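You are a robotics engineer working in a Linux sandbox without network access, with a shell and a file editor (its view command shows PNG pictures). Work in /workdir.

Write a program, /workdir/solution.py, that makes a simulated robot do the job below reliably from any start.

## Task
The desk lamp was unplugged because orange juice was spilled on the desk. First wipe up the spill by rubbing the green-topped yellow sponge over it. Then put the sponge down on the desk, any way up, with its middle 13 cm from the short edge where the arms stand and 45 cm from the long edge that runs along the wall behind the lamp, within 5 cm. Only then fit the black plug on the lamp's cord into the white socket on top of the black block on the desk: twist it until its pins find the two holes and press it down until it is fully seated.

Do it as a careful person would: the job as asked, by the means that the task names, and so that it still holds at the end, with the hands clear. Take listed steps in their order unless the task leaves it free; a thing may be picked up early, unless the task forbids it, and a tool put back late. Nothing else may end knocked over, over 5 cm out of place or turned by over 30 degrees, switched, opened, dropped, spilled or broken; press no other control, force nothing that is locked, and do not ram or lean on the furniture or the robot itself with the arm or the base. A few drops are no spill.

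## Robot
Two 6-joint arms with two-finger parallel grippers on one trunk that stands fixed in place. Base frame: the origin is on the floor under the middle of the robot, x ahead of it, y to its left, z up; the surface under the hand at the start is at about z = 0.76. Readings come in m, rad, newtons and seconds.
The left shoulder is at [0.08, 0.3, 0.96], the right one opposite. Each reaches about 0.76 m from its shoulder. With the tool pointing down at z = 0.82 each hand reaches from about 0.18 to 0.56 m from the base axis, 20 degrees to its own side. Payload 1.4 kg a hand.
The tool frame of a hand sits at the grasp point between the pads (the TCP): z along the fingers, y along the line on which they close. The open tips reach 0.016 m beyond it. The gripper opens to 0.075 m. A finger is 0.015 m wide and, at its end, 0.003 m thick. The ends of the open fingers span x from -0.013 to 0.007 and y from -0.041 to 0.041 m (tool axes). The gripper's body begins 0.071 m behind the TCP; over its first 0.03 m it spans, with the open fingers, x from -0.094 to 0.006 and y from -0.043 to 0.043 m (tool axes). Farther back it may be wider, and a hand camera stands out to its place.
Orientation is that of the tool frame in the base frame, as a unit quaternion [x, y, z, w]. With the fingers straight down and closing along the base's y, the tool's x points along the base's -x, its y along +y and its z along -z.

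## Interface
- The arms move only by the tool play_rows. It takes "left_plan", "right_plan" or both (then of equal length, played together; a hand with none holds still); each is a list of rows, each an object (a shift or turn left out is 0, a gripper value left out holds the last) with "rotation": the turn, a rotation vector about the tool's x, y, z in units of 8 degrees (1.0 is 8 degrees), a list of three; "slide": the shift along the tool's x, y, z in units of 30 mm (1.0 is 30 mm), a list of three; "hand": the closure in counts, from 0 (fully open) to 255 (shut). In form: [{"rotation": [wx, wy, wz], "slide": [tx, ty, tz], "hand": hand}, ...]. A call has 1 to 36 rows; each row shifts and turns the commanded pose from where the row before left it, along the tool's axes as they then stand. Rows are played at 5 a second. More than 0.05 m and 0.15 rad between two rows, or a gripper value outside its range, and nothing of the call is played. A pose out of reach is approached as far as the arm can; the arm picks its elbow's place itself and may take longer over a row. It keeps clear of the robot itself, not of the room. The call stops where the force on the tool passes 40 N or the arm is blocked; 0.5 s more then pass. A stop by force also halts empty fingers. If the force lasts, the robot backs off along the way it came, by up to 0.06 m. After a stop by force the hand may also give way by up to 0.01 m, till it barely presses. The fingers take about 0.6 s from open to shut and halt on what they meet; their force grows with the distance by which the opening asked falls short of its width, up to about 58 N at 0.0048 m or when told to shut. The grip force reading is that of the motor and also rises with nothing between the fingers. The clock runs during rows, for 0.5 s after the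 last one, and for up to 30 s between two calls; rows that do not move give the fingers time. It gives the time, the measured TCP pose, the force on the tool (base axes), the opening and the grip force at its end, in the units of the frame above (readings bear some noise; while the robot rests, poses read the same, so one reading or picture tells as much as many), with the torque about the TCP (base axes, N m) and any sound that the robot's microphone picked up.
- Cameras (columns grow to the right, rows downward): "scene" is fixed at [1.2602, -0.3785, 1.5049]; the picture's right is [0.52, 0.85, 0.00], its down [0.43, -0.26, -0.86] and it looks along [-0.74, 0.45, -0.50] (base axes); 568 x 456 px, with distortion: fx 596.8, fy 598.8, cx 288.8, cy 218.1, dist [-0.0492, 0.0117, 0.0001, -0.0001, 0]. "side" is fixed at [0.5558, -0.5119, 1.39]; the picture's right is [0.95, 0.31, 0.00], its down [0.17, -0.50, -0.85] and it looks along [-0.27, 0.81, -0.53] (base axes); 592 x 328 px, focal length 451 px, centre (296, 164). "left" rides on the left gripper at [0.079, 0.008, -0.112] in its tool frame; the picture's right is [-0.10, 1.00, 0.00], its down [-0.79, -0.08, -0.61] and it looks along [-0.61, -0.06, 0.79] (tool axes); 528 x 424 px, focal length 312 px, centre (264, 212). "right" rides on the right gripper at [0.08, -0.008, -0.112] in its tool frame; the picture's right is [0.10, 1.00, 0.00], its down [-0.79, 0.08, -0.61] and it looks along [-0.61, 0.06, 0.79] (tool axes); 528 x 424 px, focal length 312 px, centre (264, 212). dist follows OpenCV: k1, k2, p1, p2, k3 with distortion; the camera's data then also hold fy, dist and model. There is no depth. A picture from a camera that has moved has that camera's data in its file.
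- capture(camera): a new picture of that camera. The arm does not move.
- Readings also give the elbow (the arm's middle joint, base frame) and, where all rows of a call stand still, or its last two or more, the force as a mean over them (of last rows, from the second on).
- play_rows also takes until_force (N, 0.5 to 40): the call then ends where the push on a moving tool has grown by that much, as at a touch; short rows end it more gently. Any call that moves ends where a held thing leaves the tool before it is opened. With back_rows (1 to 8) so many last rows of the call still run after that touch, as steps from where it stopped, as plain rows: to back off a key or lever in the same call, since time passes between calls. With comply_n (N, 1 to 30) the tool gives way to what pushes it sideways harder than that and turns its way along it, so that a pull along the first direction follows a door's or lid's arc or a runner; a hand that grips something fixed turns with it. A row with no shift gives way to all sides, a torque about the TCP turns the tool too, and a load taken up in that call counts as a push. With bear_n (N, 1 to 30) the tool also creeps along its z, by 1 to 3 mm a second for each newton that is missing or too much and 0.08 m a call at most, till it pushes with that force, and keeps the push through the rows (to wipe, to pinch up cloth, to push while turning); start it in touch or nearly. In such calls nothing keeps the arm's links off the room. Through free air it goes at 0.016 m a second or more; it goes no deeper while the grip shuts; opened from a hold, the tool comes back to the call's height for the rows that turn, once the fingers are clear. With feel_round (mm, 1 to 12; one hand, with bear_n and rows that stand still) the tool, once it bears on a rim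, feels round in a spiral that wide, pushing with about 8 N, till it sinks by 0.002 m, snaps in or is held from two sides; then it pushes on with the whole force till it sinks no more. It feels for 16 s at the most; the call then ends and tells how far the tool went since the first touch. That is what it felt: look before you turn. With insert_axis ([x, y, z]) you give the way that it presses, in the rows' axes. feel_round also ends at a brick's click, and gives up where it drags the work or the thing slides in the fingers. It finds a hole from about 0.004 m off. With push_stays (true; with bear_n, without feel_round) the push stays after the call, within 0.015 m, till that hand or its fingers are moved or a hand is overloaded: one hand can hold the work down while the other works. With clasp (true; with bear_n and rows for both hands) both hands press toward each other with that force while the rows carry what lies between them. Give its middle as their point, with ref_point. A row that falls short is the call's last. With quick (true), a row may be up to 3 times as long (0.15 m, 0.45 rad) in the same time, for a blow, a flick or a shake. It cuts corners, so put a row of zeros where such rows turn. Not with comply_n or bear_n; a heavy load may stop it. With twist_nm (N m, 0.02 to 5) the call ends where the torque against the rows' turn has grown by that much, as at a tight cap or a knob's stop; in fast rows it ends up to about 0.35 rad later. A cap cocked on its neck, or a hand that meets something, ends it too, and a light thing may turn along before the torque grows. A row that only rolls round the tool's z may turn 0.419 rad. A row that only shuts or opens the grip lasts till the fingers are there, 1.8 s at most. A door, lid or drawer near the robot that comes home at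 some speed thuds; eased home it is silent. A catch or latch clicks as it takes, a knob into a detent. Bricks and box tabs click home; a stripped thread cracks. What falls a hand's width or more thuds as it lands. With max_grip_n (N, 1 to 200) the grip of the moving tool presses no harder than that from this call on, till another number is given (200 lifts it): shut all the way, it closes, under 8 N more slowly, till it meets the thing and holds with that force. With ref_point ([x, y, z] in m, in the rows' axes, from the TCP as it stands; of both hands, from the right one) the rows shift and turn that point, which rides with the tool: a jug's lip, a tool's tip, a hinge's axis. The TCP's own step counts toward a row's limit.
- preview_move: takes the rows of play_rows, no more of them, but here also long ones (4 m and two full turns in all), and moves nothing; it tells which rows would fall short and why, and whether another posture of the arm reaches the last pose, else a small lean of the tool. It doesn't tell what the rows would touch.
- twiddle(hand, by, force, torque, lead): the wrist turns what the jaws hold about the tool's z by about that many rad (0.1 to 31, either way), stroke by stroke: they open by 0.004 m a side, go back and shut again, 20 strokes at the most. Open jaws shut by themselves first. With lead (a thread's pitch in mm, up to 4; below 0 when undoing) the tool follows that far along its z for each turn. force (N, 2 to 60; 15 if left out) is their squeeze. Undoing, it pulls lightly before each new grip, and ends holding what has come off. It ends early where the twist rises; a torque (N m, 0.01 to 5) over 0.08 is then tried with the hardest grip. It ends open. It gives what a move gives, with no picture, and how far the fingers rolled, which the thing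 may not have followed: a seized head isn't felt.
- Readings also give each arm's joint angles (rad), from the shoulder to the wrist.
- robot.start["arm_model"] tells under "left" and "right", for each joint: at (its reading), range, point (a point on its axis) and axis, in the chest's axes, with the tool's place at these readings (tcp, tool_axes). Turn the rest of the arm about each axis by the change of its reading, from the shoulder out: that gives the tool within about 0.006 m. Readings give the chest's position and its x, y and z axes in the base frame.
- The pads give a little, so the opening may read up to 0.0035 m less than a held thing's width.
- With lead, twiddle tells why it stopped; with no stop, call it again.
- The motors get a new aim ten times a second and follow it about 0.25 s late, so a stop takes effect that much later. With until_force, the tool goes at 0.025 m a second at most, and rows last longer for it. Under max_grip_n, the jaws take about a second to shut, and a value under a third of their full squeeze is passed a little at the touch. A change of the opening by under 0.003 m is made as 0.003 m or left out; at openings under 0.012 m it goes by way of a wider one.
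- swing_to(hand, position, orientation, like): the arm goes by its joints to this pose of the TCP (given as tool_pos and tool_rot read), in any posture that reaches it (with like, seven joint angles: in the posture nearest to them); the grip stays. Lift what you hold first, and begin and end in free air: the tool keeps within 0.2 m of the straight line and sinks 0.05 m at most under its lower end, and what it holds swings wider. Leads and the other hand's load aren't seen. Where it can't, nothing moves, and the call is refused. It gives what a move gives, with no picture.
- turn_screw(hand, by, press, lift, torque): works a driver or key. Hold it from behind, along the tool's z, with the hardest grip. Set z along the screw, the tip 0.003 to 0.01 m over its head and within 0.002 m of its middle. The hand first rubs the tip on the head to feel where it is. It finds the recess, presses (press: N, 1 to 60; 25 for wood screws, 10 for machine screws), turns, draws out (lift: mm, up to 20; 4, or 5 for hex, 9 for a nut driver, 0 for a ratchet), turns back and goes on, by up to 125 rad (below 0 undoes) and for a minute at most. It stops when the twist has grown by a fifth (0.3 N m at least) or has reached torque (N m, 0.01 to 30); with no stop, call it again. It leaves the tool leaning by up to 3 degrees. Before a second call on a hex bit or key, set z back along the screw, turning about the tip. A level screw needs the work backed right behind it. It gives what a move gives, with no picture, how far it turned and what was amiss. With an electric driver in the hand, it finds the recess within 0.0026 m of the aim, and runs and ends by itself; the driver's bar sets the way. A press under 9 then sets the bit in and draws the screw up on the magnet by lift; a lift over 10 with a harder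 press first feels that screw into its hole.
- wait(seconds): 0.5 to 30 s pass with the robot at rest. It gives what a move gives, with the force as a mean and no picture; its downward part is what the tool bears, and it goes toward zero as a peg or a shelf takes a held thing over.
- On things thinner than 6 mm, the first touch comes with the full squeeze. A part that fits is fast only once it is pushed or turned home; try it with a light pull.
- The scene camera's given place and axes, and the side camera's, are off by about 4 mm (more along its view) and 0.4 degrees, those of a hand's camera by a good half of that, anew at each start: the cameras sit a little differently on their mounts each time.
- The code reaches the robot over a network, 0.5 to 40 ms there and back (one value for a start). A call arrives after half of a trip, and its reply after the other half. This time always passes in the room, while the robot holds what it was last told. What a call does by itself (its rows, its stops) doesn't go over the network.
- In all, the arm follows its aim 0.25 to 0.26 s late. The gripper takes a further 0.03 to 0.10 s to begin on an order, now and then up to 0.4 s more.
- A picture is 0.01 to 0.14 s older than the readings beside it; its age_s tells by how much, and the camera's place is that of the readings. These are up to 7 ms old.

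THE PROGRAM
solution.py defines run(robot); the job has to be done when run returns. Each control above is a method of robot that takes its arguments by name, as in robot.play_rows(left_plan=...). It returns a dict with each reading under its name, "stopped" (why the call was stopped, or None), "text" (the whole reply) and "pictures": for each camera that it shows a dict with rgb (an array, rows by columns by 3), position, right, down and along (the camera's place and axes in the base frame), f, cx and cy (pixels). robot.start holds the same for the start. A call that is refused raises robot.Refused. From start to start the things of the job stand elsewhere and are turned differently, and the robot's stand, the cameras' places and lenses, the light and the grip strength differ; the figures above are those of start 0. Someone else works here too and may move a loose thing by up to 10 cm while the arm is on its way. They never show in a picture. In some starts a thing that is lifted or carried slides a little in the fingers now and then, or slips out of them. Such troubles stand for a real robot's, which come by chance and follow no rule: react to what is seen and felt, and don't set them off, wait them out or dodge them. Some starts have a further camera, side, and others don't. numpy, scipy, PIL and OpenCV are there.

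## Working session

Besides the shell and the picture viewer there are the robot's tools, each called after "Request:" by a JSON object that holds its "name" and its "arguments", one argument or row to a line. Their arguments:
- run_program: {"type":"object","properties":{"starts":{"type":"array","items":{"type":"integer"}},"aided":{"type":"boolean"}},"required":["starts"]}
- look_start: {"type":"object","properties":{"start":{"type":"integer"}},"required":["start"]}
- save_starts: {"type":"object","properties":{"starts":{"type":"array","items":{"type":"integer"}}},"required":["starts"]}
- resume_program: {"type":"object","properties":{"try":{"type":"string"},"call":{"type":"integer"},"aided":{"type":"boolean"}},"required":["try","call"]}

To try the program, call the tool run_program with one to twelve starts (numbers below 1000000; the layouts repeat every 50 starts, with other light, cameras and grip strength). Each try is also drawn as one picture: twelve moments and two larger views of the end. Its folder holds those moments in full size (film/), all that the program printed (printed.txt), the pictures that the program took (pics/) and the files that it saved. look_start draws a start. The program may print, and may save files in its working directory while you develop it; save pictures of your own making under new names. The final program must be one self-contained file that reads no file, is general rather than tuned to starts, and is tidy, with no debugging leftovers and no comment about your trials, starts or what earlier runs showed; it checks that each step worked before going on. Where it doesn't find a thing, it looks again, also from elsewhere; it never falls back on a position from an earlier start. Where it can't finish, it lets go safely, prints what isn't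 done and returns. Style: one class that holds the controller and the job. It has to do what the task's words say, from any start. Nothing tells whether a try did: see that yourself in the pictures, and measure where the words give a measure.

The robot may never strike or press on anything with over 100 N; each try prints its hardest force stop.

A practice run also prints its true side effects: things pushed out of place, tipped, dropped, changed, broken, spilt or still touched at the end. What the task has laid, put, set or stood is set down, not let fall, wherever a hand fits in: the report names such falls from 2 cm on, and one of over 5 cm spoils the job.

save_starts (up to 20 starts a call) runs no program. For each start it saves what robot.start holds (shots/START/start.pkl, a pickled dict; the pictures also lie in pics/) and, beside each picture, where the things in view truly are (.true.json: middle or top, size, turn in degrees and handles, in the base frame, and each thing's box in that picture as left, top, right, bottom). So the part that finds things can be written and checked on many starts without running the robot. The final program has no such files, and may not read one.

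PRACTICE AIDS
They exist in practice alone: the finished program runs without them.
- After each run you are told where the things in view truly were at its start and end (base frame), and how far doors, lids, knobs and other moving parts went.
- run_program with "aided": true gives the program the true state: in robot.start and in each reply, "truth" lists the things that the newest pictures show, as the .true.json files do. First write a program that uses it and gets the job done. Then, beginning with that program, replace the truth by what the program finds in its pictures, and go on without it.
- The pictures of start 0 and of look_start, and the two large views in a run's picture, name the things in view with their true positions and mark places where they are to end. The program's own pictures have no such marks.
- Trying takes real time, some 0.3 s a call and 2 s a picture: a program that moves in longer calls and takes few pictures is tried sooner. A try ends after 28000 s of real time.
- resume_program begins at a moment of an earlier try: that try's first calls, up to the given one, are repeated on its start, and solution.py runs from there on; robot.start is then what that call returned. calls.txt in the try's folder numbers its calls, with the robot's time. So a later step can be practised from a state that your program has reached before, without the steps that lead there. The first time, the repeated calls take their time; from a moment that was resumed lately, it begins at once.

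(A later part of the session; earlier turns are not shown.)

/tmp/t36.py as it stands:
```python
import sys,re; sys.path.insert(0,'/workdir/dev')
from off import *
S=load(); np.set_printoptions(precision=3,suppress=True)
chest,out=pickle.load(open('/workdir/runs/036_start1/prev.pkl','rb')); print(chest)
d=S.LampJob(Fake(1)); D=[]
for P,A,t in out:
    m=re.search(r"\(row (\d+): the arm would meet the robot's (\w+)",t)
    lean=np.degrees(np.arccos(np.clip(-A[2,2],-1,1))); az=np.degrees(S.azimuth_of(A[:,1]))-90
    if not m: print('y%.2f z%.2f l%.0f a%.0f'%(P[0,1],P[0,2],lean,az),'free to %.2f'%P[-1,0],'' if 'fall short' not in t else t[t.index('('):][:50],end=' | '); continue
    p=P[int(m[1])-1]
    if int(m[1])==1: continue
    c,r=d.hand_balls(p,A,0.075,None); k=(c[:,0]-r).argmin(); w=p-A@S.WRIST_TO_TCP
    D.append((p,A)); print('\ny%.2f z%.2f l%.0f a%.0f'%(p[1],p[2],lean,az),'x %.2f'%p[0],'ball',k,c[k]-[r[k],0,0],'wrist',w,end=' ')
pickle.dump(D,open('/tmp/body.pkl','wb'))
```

```bash
cd /workdir && cat src/d_desk.py; sed -n 1,301p src/e_plug.py
```

```text
# ------------------------------------------------------ desk, sponge and spill

def lemon(rgb):
    """How much more green a colour has than the desk's wood; the juice has some, the sponge much."""
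    return WOOD_CHROMA.mean() - chroma(rgb).mean(-1)


def woodiness(rgb):
    red, blue = np.moveaxis(chroma(rgb), -1, 0)
    return ramp(red - blue, 0.35, 0.5) * ramp(red, 0.1, 0.2) * ramp(blue, -0.1, -0.2) * ramp(rgb[..., 0], 35, 65)


def bulky_things(views, points):
    """The cells of a grid on the desk that things wider than a hand cover."""
    wood, weight = gather(views, points, woodiness)
    covered = ((wood + 0.3) / (weight + 1) < 0.3).astype(np.uint8)
    return cv2.morphologyEx(covered, cv2.MORPH_OPEN, np.ones((11, 11))) > 0


def box_distance(points, middle, yaw, half):
    beyond = abs((points - middle) @ rot(UP * yaw)) - half
    return np.linalg.norm(np.maximum(beyond, 0), axis=-1) + np.minimum(beyond.max(-1), 0)


def edge_distance(views, origin, outward, along, reach):
    """How far from the origin the desk's top ends in one direction, or None; `along` spans the edge."""
    depths = np.arange(*reach, 0.002)
    points = origin + depths[:, None, None] * outward + along
    total, weight = np.zeros((2, len(depths)))
    for view in views:
        rgb, seen = seen_at(view, points)
        level = np.log(rgb + 10)
        step = abs(np.roll(level, 3, 0) + np.roll(level, 2, 0) - np.roll(level, -2, 0) - np.roll(level, -3, 0)).mean(-1)
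        wood = woodiness(np.roll(rgb, 5, 0))
        seen &= np.roll(seen, 5, 0) & np.roll(seen, -3, 0)
        count = seen.sum(1)
        sharp = maximum_filter1d((ramp(step, 0.08, 0.4) * wood * seen).sum(1) / np.maximum(count, 1), 5)
        total += sharp * np.minimum(count, 25)
        weight += np.minimum(count, 25)
    score = gaussian_filter1d(total / (weight + 15), 2)[5:-5]
    crests = np.nonzero((score == maximum_filter1d(score, 21)) & (score > max(0.25, 0.6 * score.max())))[0]
    return depths[5 + crests[0]] if len(crests) else None


def sponge_corners(middle, yaw, shrink=0.0):
    corners = np.array(list(product((-1, 1), repeat=3))) * (SPONGE_SIZE / 2 - [shrink, shrink, 0.001])
    return middle + corners @ rot(UP * yaw).T


def fit_sponge(view, guess, span):
    """The middle and the long axis' azimuth of the sponge that lies near a guess, or None."""
    cell, z = 0.001, DESK_Z + SPONGE_SIZE[2] / 2
    points = level_grid([guess[0], guess[1], z], span + 0.08, cell)
    rgb, seen = seen_at(view, points)
    mask = (((blur(lemon(rgb), 1.0) > 0.27) | (blur(greenness(rgb), 1.0) > 0.3)) & seen).astype(np.uint8)
    mask = cv2.morphologyEx(cv2.morphologyEx(mask, cv2.MORPH_CLOSE, np.ones((9, 9))), cv2.MORPH_OPEN, np.ones((9, 9)))
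    count, labels, stats, _ = cv2.connectedComponentsWithStats(mask)
    if count < 2 or stats[1:, 4].max() * cell ** 2 < 0.002:
        return None
    cells = np.nonzero(labels == 1 + stats[1:, 4].argmax())
    directions = heading(np.linspace(0, 2 * np.pi, 72, endpoint=False))
    reach = points[cells] @ directions.T
    inside = cv2.erode(seen.astype(np.uint8), np.ones((9, 9)), borderValue=0)[cells][reach.argmax(0)] > 0
    if inside.sum() < 34:
        return None

    def misfit(x):
        corners = on_plane(view, project(view, sponge_corners([x[0], x[1], z], x[2], SPONGE_ROUNDING)), z)
        return (((corners @ directions.T).max(0) + SPONGE_ROUNDING + x[3] - reach.max(0)) / 0.001)[inside]

    fit = min((least_squares(misfit, [*points[cells].mean(0)[:2], yaw, 0.0], x_scale=[0.01, 0.01, 0.2, 0.01], loss="soft_l1")
               for yaw in np.arange(4) * np.pi / 4), key=lambda fit: fit.cost)
    if abs(fit.fun).mean() > 2.5 or abs(fit.x[3]) > 0.006:
        return None
    return Record(middle=np.r_[fit.x[:2], z], yaw=fit.x[2])


def juice_map(views, points, sponge):
    """For each point of a level grid, how much yellower than the wood it looks, and how well it is seen."""
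    total, weight = np.zeros((2,) + points.shape[:2], np.float32)
    for view in views:
        rgb, seen = seen_at(view, points)
        tint = blur(lemon(rgb), 1.0)
        other = (abs(blur(chroma(rgb), 1.0) - WOOD_CHROMA).max(-1) > 0.38) | (tint > 0.24) | (rgb[..., 1] < 45)
        if sponge is not None:
            outline = np.zeros(view.clear.shape, np.float32)
            corners = project(view, sponge_corners(sponge.middle, sponge.yaw, -0.005))
            cv2.fillConvexPoly(outline, cv2.convexHull(np.rint(corners).astype(np.int32)), 1.0)
            other |= sample(outline, project(view, points)) > 0
        good = (cv2.erode((seen & ~other).astype(np.uint8), np.ones((3, 3))) > 0) & (rgb.max(-1) < 253)
        if good.sum() > 500:
            light = np.log(rgb[..., 1] + 3)
            tint += 0.12 * np.clip(light - np.median(light[good]), -0.4, 0.3)
            total += np.clip(tint - np.median(tint[good]), -0.05, 0.15) * good
            weight += good
    return total / np.maximum(weight, 1), weight


def find_juice(views, points, allowed, sponge, least):
    """The points of a level grid that the largest puddle covers; none if it has less than this area."""
    cell = np.linalg.norm(points[0, 1] - points[0, 0])
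    tint, _ = juice_map(views, points, sponge)
    mask = cv2.morphologyEx(((tint > 0.06) & allowed).astype(np.uint8), cv2.MORPH_OPEN, np.ones((3, 3)))
    count, labels, stats, _ = cv2.connectedComponentsWithStats(mask)
    if count < 2 or stats[1:, 4].max() * cell ** 2 < least:
        return np.zeros((0, 3))
    return points[labels == 1 + stats[1:, 4].argmax()]


# ------------------------------------------------------------------------ plug
# A plug's pose is the middle of its face and its axes: x through the pins, z toward the cord.

def behind_plug(points, eye, both_ways=False):
    """Whether the plug's body lies on the line of sight to points; all in the plug's frame."""
    depths = np.arange(-0.048, 0.049 if both_ways else 0.0, 0.002)
    probes = points[..., None, :] + depths[:, None] * unit(points - eye)[..., None, :]
    radius = np.interp(probes[..., 2], *PLUG_PROFILE[1:].T, left=0.0, right=0.0)
    return (np.hypot(probes[..., 0], probes[..., 1]) < radius).any(-1)


def plug_contour(view, face, axes):
    """Points on the outline of the plug's body as a view shows it, and their outward normals."""
    eye = (view.p - face) @ axes
    edges = np.diff(PLUG_PROFILE, axis=0)
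    facets = unit(edges[:, ::-1] * [-1, 1])
    around = heading(np.arange(48) * np.pi / 24 + azimuth_of(eye))
    rims = PLUG_PROFILE[1:-1, :1, None] * UP + PLUG_PROFILE[1:-1, 1:, None] * around
    slopes = facets[:, :1, None] * UP + facets[:, 1:, None] * around
    below, above = (slopes[:-1] * (rims - eye)).sum(-1), (slopes[1:] * (rims - eye)).sum(-1)
    on = below * above < 0
    on[3:, 1::2] = False
    points, normals = [rims[on]], [unit(slopes[:-1] * abs(above)[..., None] + slopes[1:] * abs(below)[..., None])[on]]
    s = np.arange(0.0015, 0.039, 0.0024)
    radius, facet = np.interp(s, *PLUG_PROFILE[1:].T), facets[np.searchsorted(PLUG_PROFILE[:, 0], s) - 1]
    cosine = (radius + facet[:, 0] / facet[:, 1] * (s - eye[2])) / max(np.hypot(*eye[:2]), 1e-6)
    for sign in (-1, 1):
        outward = heading(azimuth_of(eye) + sign * np.arccos(np.clip(cosine, -1, 1)))
        points.append((s[:, None] * UP + radius[:, None] * outward)[abs(cosine) < 1])
        normals.append((facet[:, :1] * UP + facet[:, 1:] * outward)[abs(cosine) < 1])
    points, normals = np.vstack(points), np.vstack(normals)
    keep = ~behind_plug(points + 0.0008 * normals, eye, True)
    return face + points[keep] @ axes.T, normals[keep] @ axes.T


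def glow(view):
    """A picture in which the plug is darker than the wood, its shadow and the socket's plate."""
    if not hasattr(view, "glow"):
        red, blue = view.rgb[..., 0], view.rgb[..., 2]
        view.glow = np.sqrt(blur(np.maximum(1.7 * red - 0.9 * blue, 0), 0.6) + 6)
    return view.glow


def rest_height(axes):
    """How high the face of a plug that rests on the desk in this attitude is above it."""
    up = axes[2]
    body = PLUG_PROFILE[:, 1] * np.hypot(up[0], up[1]) - PLUG_PROFILE[:, 0] * up[2]
    return max(body.max(), (PIN_LENGTH - PIN_RADIUS) * up[2] + PIN_RADIUS + PIN_OFFSET * abs(up[0]) * (up[2] < 0.95))


def plug_candidates(views, points, allowed, count):
    """Where on a level grid a dark thing of the plug's size may be, best first."""
    cell = np.linalg.norm(points[0, 1] - points[0, 0])
    best = np.full(allowed.shape, -1.0)
    for height in (0.018, 0.034):
        dark, weight = gather(views, points + height * UP, lambda rgb: (1 - woodiness(rgb)) * ramp(rgb[..., 1], 150, 110))
        wood, _ = gather(views, points + height * UP, woodiness)
        best = np.maximum(best, mean_within(dark, weight, 0, 0.012 / cell, 0.3)
                          + 0.5 * mean_within(wood, weight, 0.03 / cell, 0.04 / cell, 0.5) - 0.5)
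    return [(points[at] + 0.026 * UP, value) for at, value in peaks(np.where(allowed, best, -1.0), count, 10)]


def search_plug(views, guess, span, floor):
    """The likeliest poses in which the plug rests at this height near a guess."""
    shifts = level_grid(np.zeros(3), span, 0.003).reshape(-1, 3)
    attitudes = [(0.0, 0.0)] + [(tilt, azimuth) for tilt in np.radians([12, 30, 48, 62, 76, 90, 104])
                                for azimuth in np.arange(0, 2 * np.pi, np.pi / (4 if tilt < 0.3 else 10))]
    found = []
    for tilt, azimuth in attitudes:
        axes = rot(UP * azimuth) @ rot([tilt, 0.0, 0.0])
        face = np.r_[(guess - PLUG_MIDDLE * axes[:, 2])[:2], floor + rest_height(axes)]
        score = np.zeros(len(shifts))
        for view in views:
            points, normals = (part[::2] for part in plug_contour(view, face, axes))
            moved = (project(view, face + shifts) - project(view, face))[:, None]
            inner, outer = project(view, points - 0.0025 * normals) + moved, project(view, points + 0.0025 * normals) + moved
            rise = np.clip(sample(glow(view), outer) - sample(glow(view), inner), -3.0, 4.0)
            rise = np.maximum(rise, -0.6 * rise * lit_before_dark(view, inner, outer))
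            score += ((rise - 3.0 * sample(wood_of(view), inner)) * sample(view.clear, outer)).mean(1)
        found.append(Record(score=score.max(), face=face + shifts[score.argmax()], axes=axes, swell=0.0))
    return sorted(found, key=lambda plug: -plug.score)[:5]


def wood_of(view):
    if not hasattr(view, "wood"):
        view.wood = woodiness(blur(view.rgb, 0.6))
    return view.wood


def lit_before_dark(view, inner, outer):
    """Whether a part of the plug catches the light and has something darker behind it."""
    return ramp(sample(glow(view), inner) - sample(glow(view), outer), 0.3, 1.0) * (1 - sample(wood_of(view), inner))


def pin_contour(view, face, axes):
    """Points on the outlines of the pins as a view shows them, and their outward normals."""
    eye = (view.p - face) @ axes
    ends = np.array([[sign * PIN_OFFSET, 0.0, PIN_RADIUS - PIN_LENGTH] for sign in (-1, 1)])[:, None]
    across = unit(np.cross(UP, ends - eye))
    angles = np.radians(np.r_[[-90] * 6, -60:61:20, [90] * 6])[:, None]
    rises = np.r_[np.linspace(0.014, 0, 6), np.zeros(7), np.linspace(0, 0.014, 6)][:, None]
    normals = (np.sin(angles) * across + np.cos(angles) * unit(np.cross(across, ends - eye))).reshape(-1, 3)
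    points = (ends + rises * UP).reshape(-1, 3) + PIN_RADIUS * normals
    keep = ~behind_plug(points + 0.0012 * UP, eye, True)
    return face + points[keep] @ axes.T, normals[keep] @ axes.T


def edge_offsets(view, points, normals, reach, shiny=False):
    """How far outward the picture's edge lies from each point of an outline, and how clear it is."""
    step = 0.0002
    offsets = np.arange(-round(reach / step) - 4, round(reach / step) + 5) * step
    pixels = project(view, points[:, None] + offsets[:, None] * normals[:, None])
    width = np.linalg.norm(points[0] - view.p) / view.focal[0]
    level = np.sqrt(sample(view.rgb, pixels) @ PIN_CONTRASTS + 30) if shiny else sample(glow(view), pixels)
    rise = gaussian_filter1d(level, (0.8 if shiny else 0.6) * width / step, axis=1, order=1) * width / step
    if shiny:
        rise = np.linalg.norm(rise, axis=-1)
    else:
        rise = np.maximum(rise, -0.7 * rise * lit_before_dark(view, pixels[:, 0], pixels[:, -1])[:, None])
    at = (np.minimum(rise, 1.5 + 0.2 * (rise - 1.5)) * np.exp(-0.5 * (offsets / reach) ** 2))[:, 4:-4].argmax(1) + 4
    each = np.arange(len(points))
    for _ in range(3):
        at = np.clip(at + np.sign(rise[each, at + 1] - rise[each, at - 1]).astype(int), 1, len(offsets) - 2)
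    clear = ramp(rise[each, at], 0.15, 0.6) * (sample(view.clear, pixels).min(1) > 0.5) * (abs(offsets[at]) <= reach)
    return offsets[at], clear


def fit_plug(views, start, spread, reaches=(0.004, 0.003, 0.002, 0.0015, 0.0012), play=0.0, expected=None, pins=False):
    """Draw the plug's outline onto the pictures' edges.

    The spread tells how far its middle, its attitude and the swell of its outline may be from what
    is expected; the play, how far each view may be off on its own.
    """
    expected = expected or start
    spread = np.r_[spread, [max(play, 1e-6)] * 3 * len(views)]
    middle, axes, swell, shifts = middle_of(start), start.axes, start.swell, np.zeros((len(views), 3))
    for reach in reaches:
        rows, offsets, weights = [], [], []
        for (k, view), shiny in product(enumerate(views), (False, True)[:1 + (pins and reach < 0.0025)]):
            face = middle - PLUG_MIDDLE * axes[:, 2] + shifts[k]
            points, normals = (pin_contour if shiny else plug_contour)(view, face, axes)
            if len(points):
                offset, clear = edge_offsets(view, points + (not shiny) * swell * normals, normals, reach, shiny)
                row = np.zeros((len(points), len(spread)))
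                row[:, :3] = row[:, 7 + 3 * k:10 + 3 * k] = normals
                row[:, 3:6], row[:, 6] = np.cross(points - middle, normals), not shiny
                rows.append(row), offsets.append(offset), weights.append(clear)
        rows, offsets, weights = np.vstack(rows), np.concatenate(offsets), np.concatenate(weights)
        off = np.r_[middle - middle_of(expected), rotvec(axes @ expected.axes.T), swell - expected.swell, shifts.ravel()]
        change = np.zeros(len(spread))
        for _ in range(4):
            trust = weights / (1 + ((offsets - rows @ change) / (0.35 * reach)) ** 2) ** 2 / 0.0006 ** 2
            change = np.linalg.solve(rows.T * trust @ rows + np.diag(spread ** -2.0), rows.T * trust @ offsets - off / spread ** 2)
        middle, axes, swell = middle + change[:3], rot(change[3:6]) @ axes, swell + change[6]
        shifts = shifts + change[7:].reshape(-1, 3)
    face, misses = middle - PLUG_MIDDLE * axes[:, 2], offsets - rows @ change
    return Record(face=face, axes=axes, swell=swell, faces=face + shifts, match=(weights * (abs(misses) < 0.0007)).mean(),
                  score=(weights * np.exp(-0.5 * (misses / 0.0003) ** 2)).sum() - 0.5 * (((off + change) / spread) ** 2).sum())


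def middle_of(plug):
    return plug.face + PLUG_MIDDLE * plug.axes[:, 2]


def tips_of(plug):
    return plug.face - PIN_LENGTH * plug.axes[:, 2]


def moved_plug(plug, shift, turn=(0.0, 0.0, 0.0)):
    """The plug, shifted and turned about its middle."""
    middle, spin = middle_of(plug), rot(turn)
    moved = {name: middle + shift + (getattr(plug, name) - middle) @ spin.T for name in ("face", "cord") if hasattr(plug, name)}
    return Record(**{**vars(plug), **moved, "axes": spin @ plug.axes})


def fit_held_plug(views, hold, rolls):
    """The plug's pose in the tool's frame, where it may have slid and turned between the pads."""
    views = [Record(**{**vars(view), "p": (view.p - view.tool[0]) @ view.tool[1], "axes": view.tool[1].T @ view.axes})
             for view in views]
    spread = [0.003, 0.002, 0.003, 0.15, 0.15, 0.15, 0.0001]
    starts = [moved_plug(hold, [x, 0.0, z], [0.0, tilt, 0.0])
              for x, z, tilt in product((0.0, -0.007, 0.007), (0.0, -0.007, 0.007), (0.0, -0.3, 0.3))]
    body = max((fit_plug(views, start, spread, expected=hold) for start in starts), key=lambda fit: fit.score)
    fits = []
    for roll in rolls:
        start, expected = (moved_plug(plug, 0.0, roll * plug.axes[:, 2]) for plug in (body, hold))
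        fits.append(fit_plug(views, start, spread, (0.002, 0.0015, 0.001, 0.001), expected=expected, pins=True))
    return max(zip(fits, rolls), key=lambda pair: pair[0].score - 3.0 * abs(pair[1]))[0]


def mask_plug(view, face, axes):
    """Mark the part of a picture that the plug covers."""
    covered = np.zeros(view.clear.shape, np.uint8)
    pins = pin_contour(view, face, axes)[0]
    sides = (pins - face) @ axes[:, 0] > 0
    for outline in (plug_contour(view, face, axes)[0], pins[sides], pins[~sides]):
        if len(outline):
            cv2.fillConvexPoly(covered, cv2.convexHull(np.rint(project(view, outline)).astype(np.int32)), 1)
    return Record(**{**vars(view), "clear": view.clear * (1 - cv2.dilate(covered, np.ones((7, 7), np.uint8)))})


def pin_evidence(view, face, axes, rolls):
    """For each roll of the plug about its axis: the sum of the edge strength along its pins, and how much of them shows."""
    eye = (view.p - face) @ axes
    middles = (PIN_OFFSET * heading(np.stack([rolls, rolls + np.pi], 1))[:, :, None]
               - np.linspace(0.002, PIN_LENGTH - 0.002, 11)[:, None] * UP)
    across = unit(np.cross(UP, middles - eye))
    pixels = project(view, face + (middles[..., None, :] + PIN_RADIUS * np.array([-1.6, -0.45, 0.45, 1.6])[:, None]
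                                   * across[..., None, :]) @ axes.T)
    level = np.sqrt(sample(view.rgb, pixels) + 6)
    sides = np.linalg.norm(level[..., [0, 3], :] - level[..., [1, 2], :], axis=-1)
    shown = ~behind_plug(middles + 0.0015 * UP, eye, True) & (sample(view.clear, pixels).min(-1) > 0.5)
    return (np.minimum(sides.min(-1) + 0.3 * sides.max(-1), 4.0) * shown).sum((1, 2)), shown.sum((1, 2))


def roll_plug(views, plug, favour):
    """Turn a fitted plug about its axis to where the pictures show its pins; favour rates the pins' directions."""
    rolls = np.radians(np.arange(0, 180, 2))
    total, shown = np.sum([pin_evidence(view, face, plug.axes, rolls) for view, face in zip(views, plug.faces)], 0)
    score = gaussian_filter1d(total / (shown + 10), 1.5, mode="wrap") + favour(heading(rolls) @ plug.axes.T)
    best = rolls[score.argmax()]
    plug.axes, plug.rolls = plug.axes @ rot(UP * best), np.roll(score, -score.argmax())
    plug.sure = score.max() - score[abs(wrap(rolls - best, np.pi)) > 0.45].max()
    return plug


def trace_cord(views, plug, onward):
    """Follow the first stretch of the cord from the plug's back, as points; in the end it runs onward and down."""
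    step, turns = 0.007, np.arange(8) * np.pi / 4
    bends = np.vstack([[0.0, 0.0]] + [size * heading(turns + 2 * size)[:, :2] for size in (0.17, 0.4, 0.7)])
    paths = (plug.face + (PLUG_PROFILE[-1, 0] + 0.003) * plug.axes[:, 2])[None, None]
    ways, scores = plug.axes[None, :, 2], np.zeros(1)
    for count in range(18):
        first = unit(np.cross(ways, [0.36, 0.48, 0.8]))
        ways = unit(ways[:, None] + bends[:, :1] * first[:, None] + bends[:, 1:] * np.cross(ways, first)[:, None])
        ends = paths[:, None, -1] + step * ways
        scores = (scores[:, None] - (2.0 + 0.3 * count) * (bends ** 2).sum(1) - 20.0 * (ends[..., 2] < DESK_Z)
                  + 0.8 * (count > 2) * np.minimum(ways @ onward, 0.5) - 1.5 * (count > 5) * np.maximum(ways[..., 2], 0))
        for view, face in zip(views, plug.faces):
            across = 0.0055 * unit(np.cross(ways, ends - view.p))
            pixels = project(view, ends + face - plug.face + np.array([-1, 0, 1])[:, None, None, None] * across)
            left, middle, right = sample(glow(view), pixels)
            scores += (np.clip(np.minimum(left, right) - middle, -0.5, 3.0) - 2.0 * sample(wood_of(view), pixels[1])
                       ) * sample(view.clear, pixels).min(0)
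        order = np.argsort(-scores.ravel())
        order = order[np.sort(np.unique(np.rint(ends.reshape(-1, 3)[order] / 0.002), axis=0, return_index=True)[1])[:400]]
        paths = np.concatenate([paths[order // len(bends)], ends.reshape(-1, 1, 3)[order]], 1)
        ways, scores = ways.reshape(-1, 3)[order], scores.ravel()[order]
    return paths[0, :15]


def measure_gap(view, socket, azimuth):
    """The plug that a view shows upright on the socket, with the gap under its face; None if there is none."""
    axes = rot(UP * azimuth)
    seen = track_socket(mask_plug(mask_plug(view, socket, axes), socket + PIN_LENGTH * UP, axes), socket, azimuth)
    starts = [Record(face=(seen.middle if seen else socket) + gap * UP, axes=axes, swell=-0.0003) for gap in np.arange(0, 0.021, 0.004)]
    plug = max((fit_plug([view], start, [0.0005, 0.0005, 0.01, 0.03, 0.03, 0.01, 0.0002]) for start in starts), key=lambda fit: fit.score)
    plug.gap = plug.face[2] - starts[0].face[2]
    return plug if plug.match > 0.3 else None


def plug_grasps(neck_leans, ring_leans, step):
    """Tool poses in the plug's frame that take it by the neck or by the wide ring, from all round."""
    turn, lean, neck = np.array([(turn, lean, neck) for neck, leans in ((1, neck_leans), (0, ring_leans))
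                                 for lean in leans for turn in range(0, 360, step)], float).T
    turn, lean, neck = np.radians(turn), np.radians(lean), neck > 0
    axes = leaning(turn, lean)
    height = np.where(neck, 0.0215 + 0.01 * np.cos(lean) + 0.008 * np.sin(lean), 0.008)
    return Record(p=height[:, None] * UP - axes @ PINCH_POINT, axes=axes, lean=lean, neck=neck,
                  width=np.where(neck, 0.024, 0.036), opening=np.where(neck, 0.042, 0.052))


def as_grasps(hold, grasp):
    """A measured hold as a list of one grasp."""
    return pick(Record(**{**vars(grasp), "p": -hold.face @ hold.axes, "axes": hold.axes.T}), np.newaxis)


def pick(record, index):
    return Record(**{name: np.asarray(values)[index] for name, values in vars(record).items()})


def tool_at(face, axes, grasp):
    """Where the tool is when it holds a plug that has this pose."""
    return face + grasp.p @ axes.T, axes @ grasp.axes


def cord_pinch(p, axes, cord):
    """How far the closing fingers, or the palm, would push the cord aside."""
    x, y, z = np.moveaxis((cord - p[..., None, :]) @ axes, -1, 0)
    between = np.minimum(0.006 - x, 0.695 * (x + 0.004) - 0.719 * (z - 0.016)) + 0.004
    return np.maximum(np.minimum(between, np.maximum(abs(y) - 0.009, -0.065 - z)), 0).max(-1)


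def resting_plug(spot, axes, onward):
    """The plug put down at a spot of the desk, with the likely course of its cord, which runs on in this direction."""
    face = np.r_[(spot - PLUG_MIDDLE * axes[:, 2])[:2], DESK_Z + rest_height(axes)]
    angles = np.linspace(0, np.pi / 2, 6)[:, None]
    arch = face + 0.055 * axes[:, 2] + 0.02 * (np.sin(angles) * axes[:, 2] + (1 - np.cos(angles)) * onward)
    return Record(face=face, axes=axes, cord=np.vstack([arch, arch[-1] + np.outer([0.01, 0.02, 0.03], onward)]))
```

```bash
cd /workdir && python3 dev/rep.py 035; python3 dev/rep.py 034; python3 /tmp/t36.py 2>&1 | cut -c1-220 | head -70
```

```text
0 : P(t3 m0.77) J22.4 S W put J0.0 P(t3 m0.78) take(50 1.00) s(1,-0,13) s(-2,-0,-12) p15 p20 snap p26 gap0.6 | calls 149
1 : P(t7 m0.82) J43.6 S !reach wipe-lost !reach S !reach wipe-lost !reach !reach !reach !reach !reach !reach !reach !reach !reach !reach | calls 175
4 : P(t1 m0.85) J43.5 S W put !reach J0.0 P(t2 m0.82) take(60 0.70) s(-4,-6,11 slip) s(-7,-3,-11) s(-8,-2,-13) !force P(t33 m0.51) take(60 0.72) MISSED P(t99 m0.71) shift-53.58 | calls 308
5 : P(t1 m0.84) J43.5 S W put J2.2 S !reach !reach wipe-lost J0.0 !reach !reach !reach !reach !reach !reach | calls 192
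12 : P(t104 m0.75) J41.7 S W put J0.0 P(t104 m0.76) shift0.64 take(ring-70 1.00) laid P(t89 m0.87) take(60 1.00) s(-0,-1,14) s(1,-5,-0) s(-7,3,-1) s(4,-6,-0) s(0,-2,-1) s(3,-2,-1) s(0,2,-1) s(-4,-5,-9) s(-3,-4,-14) p15 snap p20 gap0.3 | calls 226
18 : P(t89 m0.78) J33.6 S W put J0.0 P(t89 m0.82) shift0.53 take(ring110 0.97) !reach laid P(t80 m0.84) take(75 1.00) s(4,1,16 slip) s(-1,-2,-2 slip) s(-0,-0,-2) s(2,-5,-1) s(-0,-0,-8) p15 p20 !blocked p26 !blocked p31 !blocked p35 !blocked p38 gap2.6 take(45 1.00) p15 p20 snap p26 gap0.4 | calls 250
29 : P(t47 m0.69) J42.9 S W put J0.0 P(t49 m0.70) shift0.87 take(ring100 0.84) laid P(t52 m0.81) take(55 1.00) s(0,-2,11) s(-1,-0,-12) p15 p20 snap p26 gap0.3 | calls 172
39 : P(t89 m0.84) J19.2 S W put J0.0 P(t89 m0.83) shift0.83 take(60 1.00) laid P(t87 m0.83) shift0.83 take(ring-50 1.00) laid P(t88 m0.79) take(ring70 1.00) s(0,-1,13) s(2,-1,-0) s(0,-2,-0) s(1,1,-0) s(0,-4,-0) s(1,2,-0) s(1,2,0) s(-1,-4,-0) s(0,-3,10) s(1,2,9) s(6,2,10) s(7,-1,10) s(3,4,10) s(-2,0,10) s(0,-2,10) s(1,-3,10) s(4,-5,10) s(1,-0,14) s(-0,-6,2 slip) s(0,0,1) s(0,-1,1) s(4,-1,26) s(12,-3,27) s(17,-6,26) s(17,-7,26) s(12,-10,27) !reach shift0.72 laid !reach P(t103 m0.75) take(ring70 1.00) !reach s(1,-1,12) ! hand): the held thing left the tool; the comma [] | calls 441
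0 : P(t3 m0.69) J22.2 S W put J0.0 P(t3 m0.77) take(50 1.00) !reach LOST shift0.95 laid P(t50 m0.57) shift0.90 take(ring90 0.85) !reach MISSED P(t50 m0.58) shift0.90 take(ring90 0.89) !reach MISSED | calls 146
30 : P(t1 m0.82) J27.4 S W put J0.0 P(t2 m0.79) take(60 1.00) s(0,-2,14) s(-2,-1,-14) p15 p20 snap p26 gap0.4 | calls 133
[-0.0002, -0.0001, 0.9602]

y0.30 z0.79 l0 a-80 x 0.22 ball 12 [0.157 0.283 0.847] wrist [0.228 0.257 0.951] 
y0.30 z0.79 l0 a-40 x 0.20 ball 28 [0.11  0.339 0.897] wrist [0.234 0.272 0.951] 
y0.30 z0.79 l0 a0 x 0.19 ball 28 [0.091 0.285 0.897] wrist [0.234 0.3   0.951] 
y0.30 z0.79 l0 a40 x 0.20 ball 29 [0.11  0.261 0.897] wrist [0.234 0.328 0.951] 
y0.30 z0.79 l25 a-80 x 0.22 ball 12 [0.152 0.31  0.845] wrist [0.215 0.33  0.954] 
y0.30 z0.79 l25 a-40 x 0.27 ball 28 [0.149 0.365 0.853] wrist [0.247 0.32  0.954] 
y0.30 z0.79 l25 a0 x 0.30 ball 28 [0.161 0.285 0.853] wrist [0.27  0.3   0.954] 
y0.30 z0.79 l25 a40 x 0.28 ball 29 [0.159 0.235 0.853] wrist [0.257 0.28  0.954] y0.30 z0.79 l50 a-80 free to 0.27  | 
y0.30 z0.79 l50 a-40 x 0.28 ball 28 [0.146 0.376 0.796] wrist [0.204 0.364 0.926] y0.30 z0.79 l50 a0 free to 0.33  | 
y0.30 z0.79 l50 a40 x 0.29 ball 29 [0.156 0.224 0.796] wrist [0.214 0.236 0.926] 
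y0.30 z0.84 l0 a-80 x 0.20 ball 12 [0.137 0.283 0.902] wrist [0.208 0.257 1.006] 
y0.30 z0.84 l0 a-40 x 0.19 ball 28 [0.1   0.339 0.952] wrist [0.224 0.272 1.006] 
y0.30 z0.84 l0 a0 x 0.22 ball 28 [0.121 0.285 0.952] wrist [0.264 0.3   1.006] 
y0.30 z0.84 l0 a40 x 0.19 ball 29 [0.1   0.261 0.952] wrist [0.224 0.328 1.006] 
y0.30 z0.84 l25 a-80 x 0.21 ball 12 [0.142 0.31  0.9  ] wrist [0.205 0.33  1.009] 
y0.30 z0.84 l25 a-40 x 0.20 ball 28 [0.079 0.365 0.908] wrist [0.177 0.32  1.009] 
y0.30 z0.84 l25 a0 x 0.25 ball 28 [0.111 0.285 0.908] wrist [0.22  0.3   1.009] 
y0.30 z0.84 l25 a40 x 0.20 ball 29 [0.079 0.235 0.908] wrist [0.177 0.28  1.009] y0.30 z0.84 l50 a-80 free to 0.27  | 
y0.30 z0.84 l50 a-40 x 0.28 ball 28 [0.146 0.376 0.851] wrist [0.204 0.364 0.981] 
y0.30 z0.84 l50 a0 x 0.32 ball 28 [0.163 0.285 0.851] wrist [0.221 0.3   0.981] 
y0.30 z0.84 l50 a40 x 0.29 ball 29 [0.156 0.224 0.851] wrist [0.214 0.236 0.981] 
y0.30 z0.92 l0 a-80 x 0.18 ball 12 [0.117 0.283 0.982] wrist [0.188 0.257 1.086] 
y0.30 z0.92 l0 a-40 x 0.15 ball 28 [0.06  0.339 1.032] wrist [0.184 0.272 1.086] 
y0.30 z0.92 l0 a0 x 0.19 ball 28 [0.091 0.285 1.032] wrist [0.234 0.3   1.086] 
y0.30 z0.92 l0 a40 x 0.15 ball 29 [0.06  0.261 1.032] wrist [0.184 0.328 1.086] 
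y0.30 z0.92 l25 a-80 x 0.19 ball 12 [0.122 0.31  0.98 ] wrist [0.185 0.33  1.089] 
y0.30 z0.92 l25 a-40 x 0.17 ball 28 [0.049 0.365 0.988] wrist [0.147 0.32  1.089] 
y0.30 z0.92 l25 a0 x 0.26 ball 28 [0.121 0.285 0.988] wrist [0.23  0.3   1.089] 
y0.30 z0.92 l25 a40 x 0.17 ball 29 [0.049 0.235 0.988] wrist [0.147 0.28  1.089] y0.30 z0.92 l50 a-80 free to 0.27  | 
y0.30 z0.92 l50 a-40 x 0.19 ball 28 [0.056 0.376 0.931] wrist [0.114 0.364 1.061] 
y0.30 z0.92 l50 a0 x 0.28 ball 28 [0.123 0.285 0.931] wrist [0.181 0.3   1.061] 
y0.30 z0.92 l50 a40 x 0.20 ball 29 [0.066 0.224 0.931] wrist [0.124 0.236 1.061] y0.14 z0.79 l0 a-80 free to 0.13 (row 6: the arm would meet the other arm; short by | y0.14 z0.79 l0 a-40 free to 0.13 (row 11: the arm wou
y0.14 z0.79 l0 a0 x 0.16 ball 28 [0.061 0.125 0.897] wrist [0.204 0.14  0.951] 
y0.14 z0.79 l0 a40 x 0.20 ball 29 [0.11  0.101 0.897] wrist [0.234 0.168 0.951] 
y0.14 z0.79 l25 a-80 x 0.22 ball 12 [0.152 0.15  0.845] wrist [0.215 0.17  0.954] 
y0.14 z0.79 l25 a-40 x 0.27 ball 28 [0.149 0.205 0.853] wrist [0.247 0.16  0.954] 
y0.14 z0.79 l25 a0 x 0.30 ball 28 [0.161 0.125 0.853] wrist [0.27  0.14  0.954] 
y0.14 z0.79 l25 a40 x 0.28 ball 29 [0.159 0.075 0.853] wrist [0.257 0.12  0.954] 
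y0.14 z0.79 l50 a-80 x 0.23 ball 12 [0.158 0.173 0.831] wrist [0.213 0.238 0.926] 
y0.14 z0.79 l50 a-40 x 0.28 ball 28 [0.146 0.216 0.796] wrist [0.204 0.204 0.926] 
y0.14 z0.79 l50 a0 x 0.32 ball 28 [0.163 0.125 0.796] wrist [0.221 0.14  0.926] y0.14 z0.79 l50 a40 free to 0.23 (row 1: the arm would meet the other arm; short by | y0.14 z0.84 l0 a-80 free to 0.13 (row 5: the arm would
y0.14 z0.84 l0 a40 x 0.19 ball 29 [0.1   0.101 0.952] wrist [0.224 0.168 1.006] 
y0.14 z0.84 l25 a-80 x 0.21 ball 12 [0.142 0.15  0.9  ] wrist [0.205 0.17  1.009] 
y0.14 z0.84 l25 a-40 x 0.20 ball 28 [0.079 0.205 0.908] wrist [0.177 0.16  1.009] y0.14 z0.84 l25 a0 free to 0.13 (row 11: the arm would meet the other arm; short b | y0.14 z0.84 l25 a40 free to 0.14 (row 9: the arm woul
y0.14 z0.84 l50 a-80 x 0.21 ball 12 [0.138 0.173 0.886] wrist [0.193 0.238 0.981] 
y0.14 z0.84 l50 a-40 x 0.28 ball 28 [0.146 0.216 0.851] wrist [0.204 0.204 0.981] 
y0.14 z0.84 l50 a0 x 0.32 ball 28 [0.163 0.125 0.851] wrist [0.221 0.14  0.981] y0.14 z0.84 l50 a40 free to 0.23 (row 1: the arm would meet the other arm; short by | y0.14 z0.92 l0 a-80 free to 0.13 (row 3: the arm would
y0.14 z0.92 l25 a-40 x 0.16 ball 28 [0.039 0.205 0.988] wrist [0.137 0.16  1.089] y0.14 z0.92 l25 a0 free to 0.13 (row 9: the arm would meet the other arm; short by | y0.14 z0.92 l25 a40 free to 0.14 (row 2: the arm woul
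y0.14 z0.92 l50 a-80 x 0.14 ball 12 [0.068 0.173 0.966] wrist [0.123 0.238 1.061] 
y0.14 z0.92 l50 a-40 x 0.22 ball 28 [0.086 0.216 0.931] wrist [0.144 0.204 1.061] y0.14 z0.92 l50 a0 free to 0.13 (row 2: the arm would meet the other arm; short by | y0.14 z0.92 l50 a40 free to 0.23 (row 1: the arm woul
```

```bash
cd /workdir && python3 dev/rep.py 035 4; python3 dev/rep.py 035 39 | sed -n 8,80p
```

```text
== 4
 19 sponge [516.6 155.4 775.5] 6 ([0.518, 0.158, 0.776])
 41 plug [688.6 75.1 778.0] tilt 1 pins 132 match 0.85 sure 0.64 n4 ([0.687, 0.076, 0.789], 134.0, 1)
 50 juice 43.5 cm2 [549.3 70.0 760.0]
 62 took sponge p [512.1 156.0 783.4] az 4 lean 35 F [-3.0, -0.2, 0.6] w 0.0414 ([0.518, 0.156, 0.776])
 70 wiped True p [554.4 44.3 779.2] az -22 lean 34 F [-5.1, 7.0, 5.8] w 0.0363 ([0.562, 0.048, 0.776])
 74 put goal [532.2 -102.9 775.5] p [528.5 -99.7 785.6] az -40 lean 35 F [2.8, -2.2, 2.7] w 0.0363 ([0.533, -0.1, 0.777])
 78 ! ['left hand out of reach, approached as far as the arm can: ro']
 82 sponge [532.7 -104.2 775.5] -39 ([0.532, -0.1, 0.776])
 90 juice 0.0 cm2 
 99 plug [688.2 75.0 778.6] tilt 2 pins 130 match 0.82 sure 0.42 n3 ([0.687, 0.076, 0.789], 134.0, 1)
 99 take True 60 merit 0.70
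116 took p [682.9 81.0 815.6] az -15 lean 61 F [-4.9, 1.5, 1.7] w 0.0243 ([0.69, 0.077, 0.79], 133.0, 6)
121 inspect [1.5 0.6 -0.2] [-0.1 -3.4 4.1] 0.76
128 sight off [-3.9 -5.7 11.3] slip 1 track 1 p [723.1 278.5 870.3] az 31 lean 64 F [0.1, -0.3, 1.2] w 0.0237 ([0.732, 0.279, 0.845], -180.0, 8)
137 sight off [-6.7 -3.1 -10.6] slip 0 track 1 p [715.5 276.3 846.3] az 26 lean 71 F [3.4, -1.2, 2.6] w 0.0237 ([0.729, 0.28, 0.823], 180.0, 3)
144 sight off [-7.8 -2.4 -12.6] slip 0 track 0 p [716.3 276.1 844.4] az 27 lean 70 F [2.8, -0.7, 3.3] w 0.0237 ([0.73, 0.28, 0.821], 180.0, 1)
149 ! stopped in row 12 (left hand): the force on the tool passed its limit []
209 plug [734.8 280.5 809.0] tilt 33 pins 98 match 0.51 sure 0.20 n5 ([0.731, 0.28, 0.82], 180.0, 2)
209 take True 60 merit 0.72
228 MISSED p [690.7 246.8 881.2] az 62 lean 74 F [4.3, -0.8, -2.9] w 0.042 ([0.73, 0.28, 0.82], 180.0, 1)
308 plug [1005.6 266.6 775.8] tilt 99 pins 69 match 0.71 sure 0.55 n3 ([0.73, 0.28, 0.82], 180.0, 1)
308 shift -53.58 [710.3 131.0 779.0] tilt 0

 72 sponge [334.3 -3.6 775.5] 132 ([0.336, -0.001, 0.776])
 80 juice 0.0 cm2 
 89 plug [468.1 270.6 775.7] tilt 89 pins 0 match 0.83 sure 0.90 n3 ([0.468, 0.261, 0.778], 0.0, 90)
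 89 shift 0.83 [468.2 254.6 779.0] tilt 0
 89 take True 60 merit 1.00
101 took p [466.3 237.8 784.7] az -90 lean 29 F [-1.1, -0.4, 2.0] w 0.0239 ([0.468, 0.262, 0.778], 0.0, 91)
111 laid p [435.7 230.2 893.7] az 40 lean 59 F [1.7, 1.1, -3.2] w 0.0421 ([0.461, 0.267, 0.778], 9.0, 88)
121 plug [463.1 254.9 775.8] tilt 87 pins 9 match 0.83 sure 0.55 n3 ([0.461, 0.267, 0.778], 9.0, 88)
121 shift 0.83 [460.2 270.6 779.0] tilt 0
121 take False -50 merit 1.00
133 took p [460.1 266.9 782.6] az -78 lean 40 F [0.1, 0.8, 1.1] w 0.0347 ([0.461, 0.267, 0.778], 10.0, 87)
144 laid p [435.2 247.2 893.8] az -127 lean 48 F [0.6, 0.8, -2.7] w 0.0518 ([0.459, 0.239, 0.778], 15.0, 97)
154 plug [456.4 250.4 775.4] tilt 88 pins 14 match 0.79 sure 0.91 n3 ([0.459, 0.242, 0.778], 14.0, 90)
154 take False 70 merit 1.00
171 took p [455.9 245.8 784.1] az -76 lean 21 F [2.2, 0.2, 1.1] w 0.0349 ([0.458, 0.242, 0.778], 14.0, 90)
176 inspect [0.5 -1.0 1.4] [0.2 0.8 15.1] 0.47
184 sight off [0.4 -0.7 12.8] slip 0 track 0 p [527.4 373.6 844.0] az 70 lean 70 F [0.3, -1.7, 2.0] w 0.0349 ([0.529, 0.377, 0.847], 156.0, 1)
193 sight off [2.5 -0.8 -0.1] slip 0 track 0 p [528.8 374.0 831.1] az 71 lean 69 F [3.6, -2.5, 2.1] w 0.0349 ([0.53, 0.378, 0.834], 157.0, 1)
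202 sight off [0.4 -1.9 -0.2] slip 0 track 0 p [526.3 372.9 831.0] az 71 lean 70 F [1.1, -1.0, 2.2] w 0.0349 ([0.528, 0.378, 0.834], 156.0, 1)
209 sight off [1.0 1.0 -0.2] slip 0 track 0 p [528.1 375.0 831.0] az 80 lean 70 F [-2.2, 2.1, 2.8] w 0.0349 ([0.529, 0.38, 0.834], 166.0, 1)
218 sight off [0.4 -3.6 -0.5] slip 0 track 0 p [525.9 371.9 830.7] az 61 lean 69 F [-3.1, 0.4, 3.5] w 0.0349 ([0.528, 0.378, 0.834], 146.0, 1)
226 sight off [1.3 2.3 -0.2] slip 0 track 0 p [527.9 376.8 831.1] az 71 lean 70 F [-2.1, 0.9, 1.8] w 0.0349 ([0.53, 0.381, 0.834], 156.0, 1)
234 sight off [1.2 1.6 0.1] slip 0 track 0 p [527.7 376.2 831.4] az 70 lean 70 F [-0.9, 0.9, 1.8] w 0.0349 ([0.529, 0.382, 0.834], 156.0, 0)
240 sight off [-1.1 -3.5 -0.2] slip 0 track 0 p [525.1 371.5 831.1] az 71 lean 69 F [-1.7, 0.9, 1.7] w 0.0349 ([0.527, 0.377, 0.834], 156.0, 1)
249 sight off [0.2 -2.6 10.0] slip 0 track 1 p [526.5 372.1 831.2] az 71 lean 69 F [-1.2, 1.1, 1.9] w 0.0349 ([0.528, 0.378, 0.834], 156.0, 1)
258 sight off [0.7 1.7 9.1] slip 0 track 0 p [529.3 375.8 830.5] az 90 lean 69 F [-6.0, 2.6, 3.4] w 0.0349 ([0.53, 0.381, 0.833], 175.0, 1)
266 sight off [6.4 2.3 9.5] slip 0 track 0 p [531.1 377.7 830.7] az 52 lean 71 F [-0.6, 0.2, 1.4] w 0.0349 ([0.534, 0.381, 0.834], 137.0, 1)
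275 sight off [6.8 -0.9 9.8] slip 0 track 0 p [533.3 373.7 831.1] az 70 lean 70 F [-7.2, 3.5, 3.4] w 0.0349 ([0.535, 0.378, 0.835], 155.0, 1)
283 sight off [2.8 4.4 9.6] slip 0 track 0 p [530.0 378.6 830.8] az 71 lean 70 F [-0.7, 1.4, 2.2] w 0.0349 ([0.532, 0.382, 0.834], 156.0, 2)
291 sight off [-1.5 0.2 10.2] slip 0 track 0 p [525.1 374.9 831.5] az 71 lean 69 F [1.3, -1.7, 2.8] w 0.0349 ([0.527, 0.38, 0.835], 155.0, 1)
298 sight off [0.5 -1.9 9.9] slip 0 track 0 p [526.5 372.7 831.1] az 71 lean 70 F [1.0, -0.1, 3.3] w 0.0347 ([0.528, 0.378, 0.834], 156.0, 1)
305 sight off [1.4 -3.4 9.9] slip 0 track 0 p [527.5 371.2 831.1] az 71 lean 70 F [-2.1, 1.9, 2.1] w 0.0347 ([0.529, 0.376, 0.834], 156.0, 1)
312 sight off [4.1 -4.7 10.0] slip 0 track 0 p [530.3 369.8 831.2] az 70 lean 70 F [2.6, -1.4, 1.6] w 0.0347 ([0.532, 0.376, 0.834], 155.0, 1)
315 inspect [-0.1 -0.0 0.4] [0.0 -0.1 -0.5] 0.50
323 sight off [0.8 -0.3 13.5] slip 0 track 0 p [527.7 373.5 844.8] az 71 lean 70 F [-0.2, -0.8, 1.2] w 0.0347 ([0.53, 0.377, 0.847], 156.0, 1)
332 sight off [-0.3 -5.9 1.6] slip 1 track 0 p [529.4 371.5 831.6] az 71 lean 68 F [-2.6, 0.6, 2.4] w 0.0347 ([0.531, 0.377, 0.835], 156.0, 2)
340 sight off [0.2 0.0 1.0] slip 0 track 0 p [529.2 374.7 830.6] az 71 lean 75 F [-2.9, 1.4, 3.3] w 0.0347 ([0.531, 0.38, 0.834], 155.0, 5)
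347 sight off [0.3 -0.6 1.0] slip 0 track 0 p [529.9 373.9 830.6] az 80 lean 75 F [-4.6, 1.9, 2.8] w 0.0347 ([0.531, 0.379, 0.834], 165.0, 5)
354 sight off [3.7 -1.4 26.5] slip 0 track 1 p [531.0 373.5 830.3] az 61 lean 76 F [-1.0, 1.6, 1.2] w 0.0347 ([0.533, 0.379, 0.834], 146.0, 6)
361 sight off [12.0 -3.0 26.7] slip 0 track 0 p [540.3 371.7 830.5] az 70 lean 75 F [-4.2, 1.5, 3.1] w 0.0347 ([0.542, 0.376, 0.834], 154.0, 5)
368 sight off [17.4 -5.9 26.3] slip 0 track 0 p [544.6 369.3 830.2] az 70 lean 75 F [-2.0, 1.3, 2.6] w 0.0347 ([0.546, 0.375, 0.834], 154.0, 6)
375 sight off [17.4 -7.0 26.1] slip 0 track 0 p [543.9 368.4 829.9] az 71 lean 75 F [-3.0, 2.1, 1.4] w 0.0347 ([0.545, 0.374, 0.834], 155.0, 7)
382 sight off [12.1 -9.9 27.1] slip 0 track 0 p [539.8 365.1 831.0] az 70 lean 75 F [-1.4, 0.8, 1.9] w 0.0347 ([0.541, 0.37, 0.835], 154.0, 5)
383 ! ['left hand out of reach, approached as far as the arm can: ro']
383 shift 0.72 [402.9 292.6 778.0] tilt 88
396 laid p [411.1 279.1 879.3] az -61 lean 19 F [-0.9, 0.4, -2.3] w 0.0518 ([0.412, 0.279, 0.778], 31.0, 105)
404 ! ['left hand out of reach, approached as far as the arm can: ro']
406 plug [405.9 285.9 778.4] tilt 103 pins 31 match 0.75 sure 0.53 n3 ([0.412, 0.279, 0.778], 31.0, 105)
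406 take False 70 merit 1.00
408 ! ['left hand out of reach, approached as far as the arm can: ro']
425 took p [416.9 274.6 794.6] az -58 lean 36 F [0.5, -0.7, 7.2] w 0.0337 ([0.419, 0.281, 0.778], 26.0, 104)
430 inspect [-3.2 0.5 1.3] [-1.2 -4.5 -1.2] 0.62
438 sight off [1.2 -1.2 12.5] slip 0 track 1 p [528.5 361.2 849.9] az 88 lean 71 F [-1.8, 0.9, 1.8] w 0.0337 ([0.531, 0.378, 0.847], 180.0, 1)
441 ! stopped in row 20 (left hand): the held thing left the tool; the comma []
```

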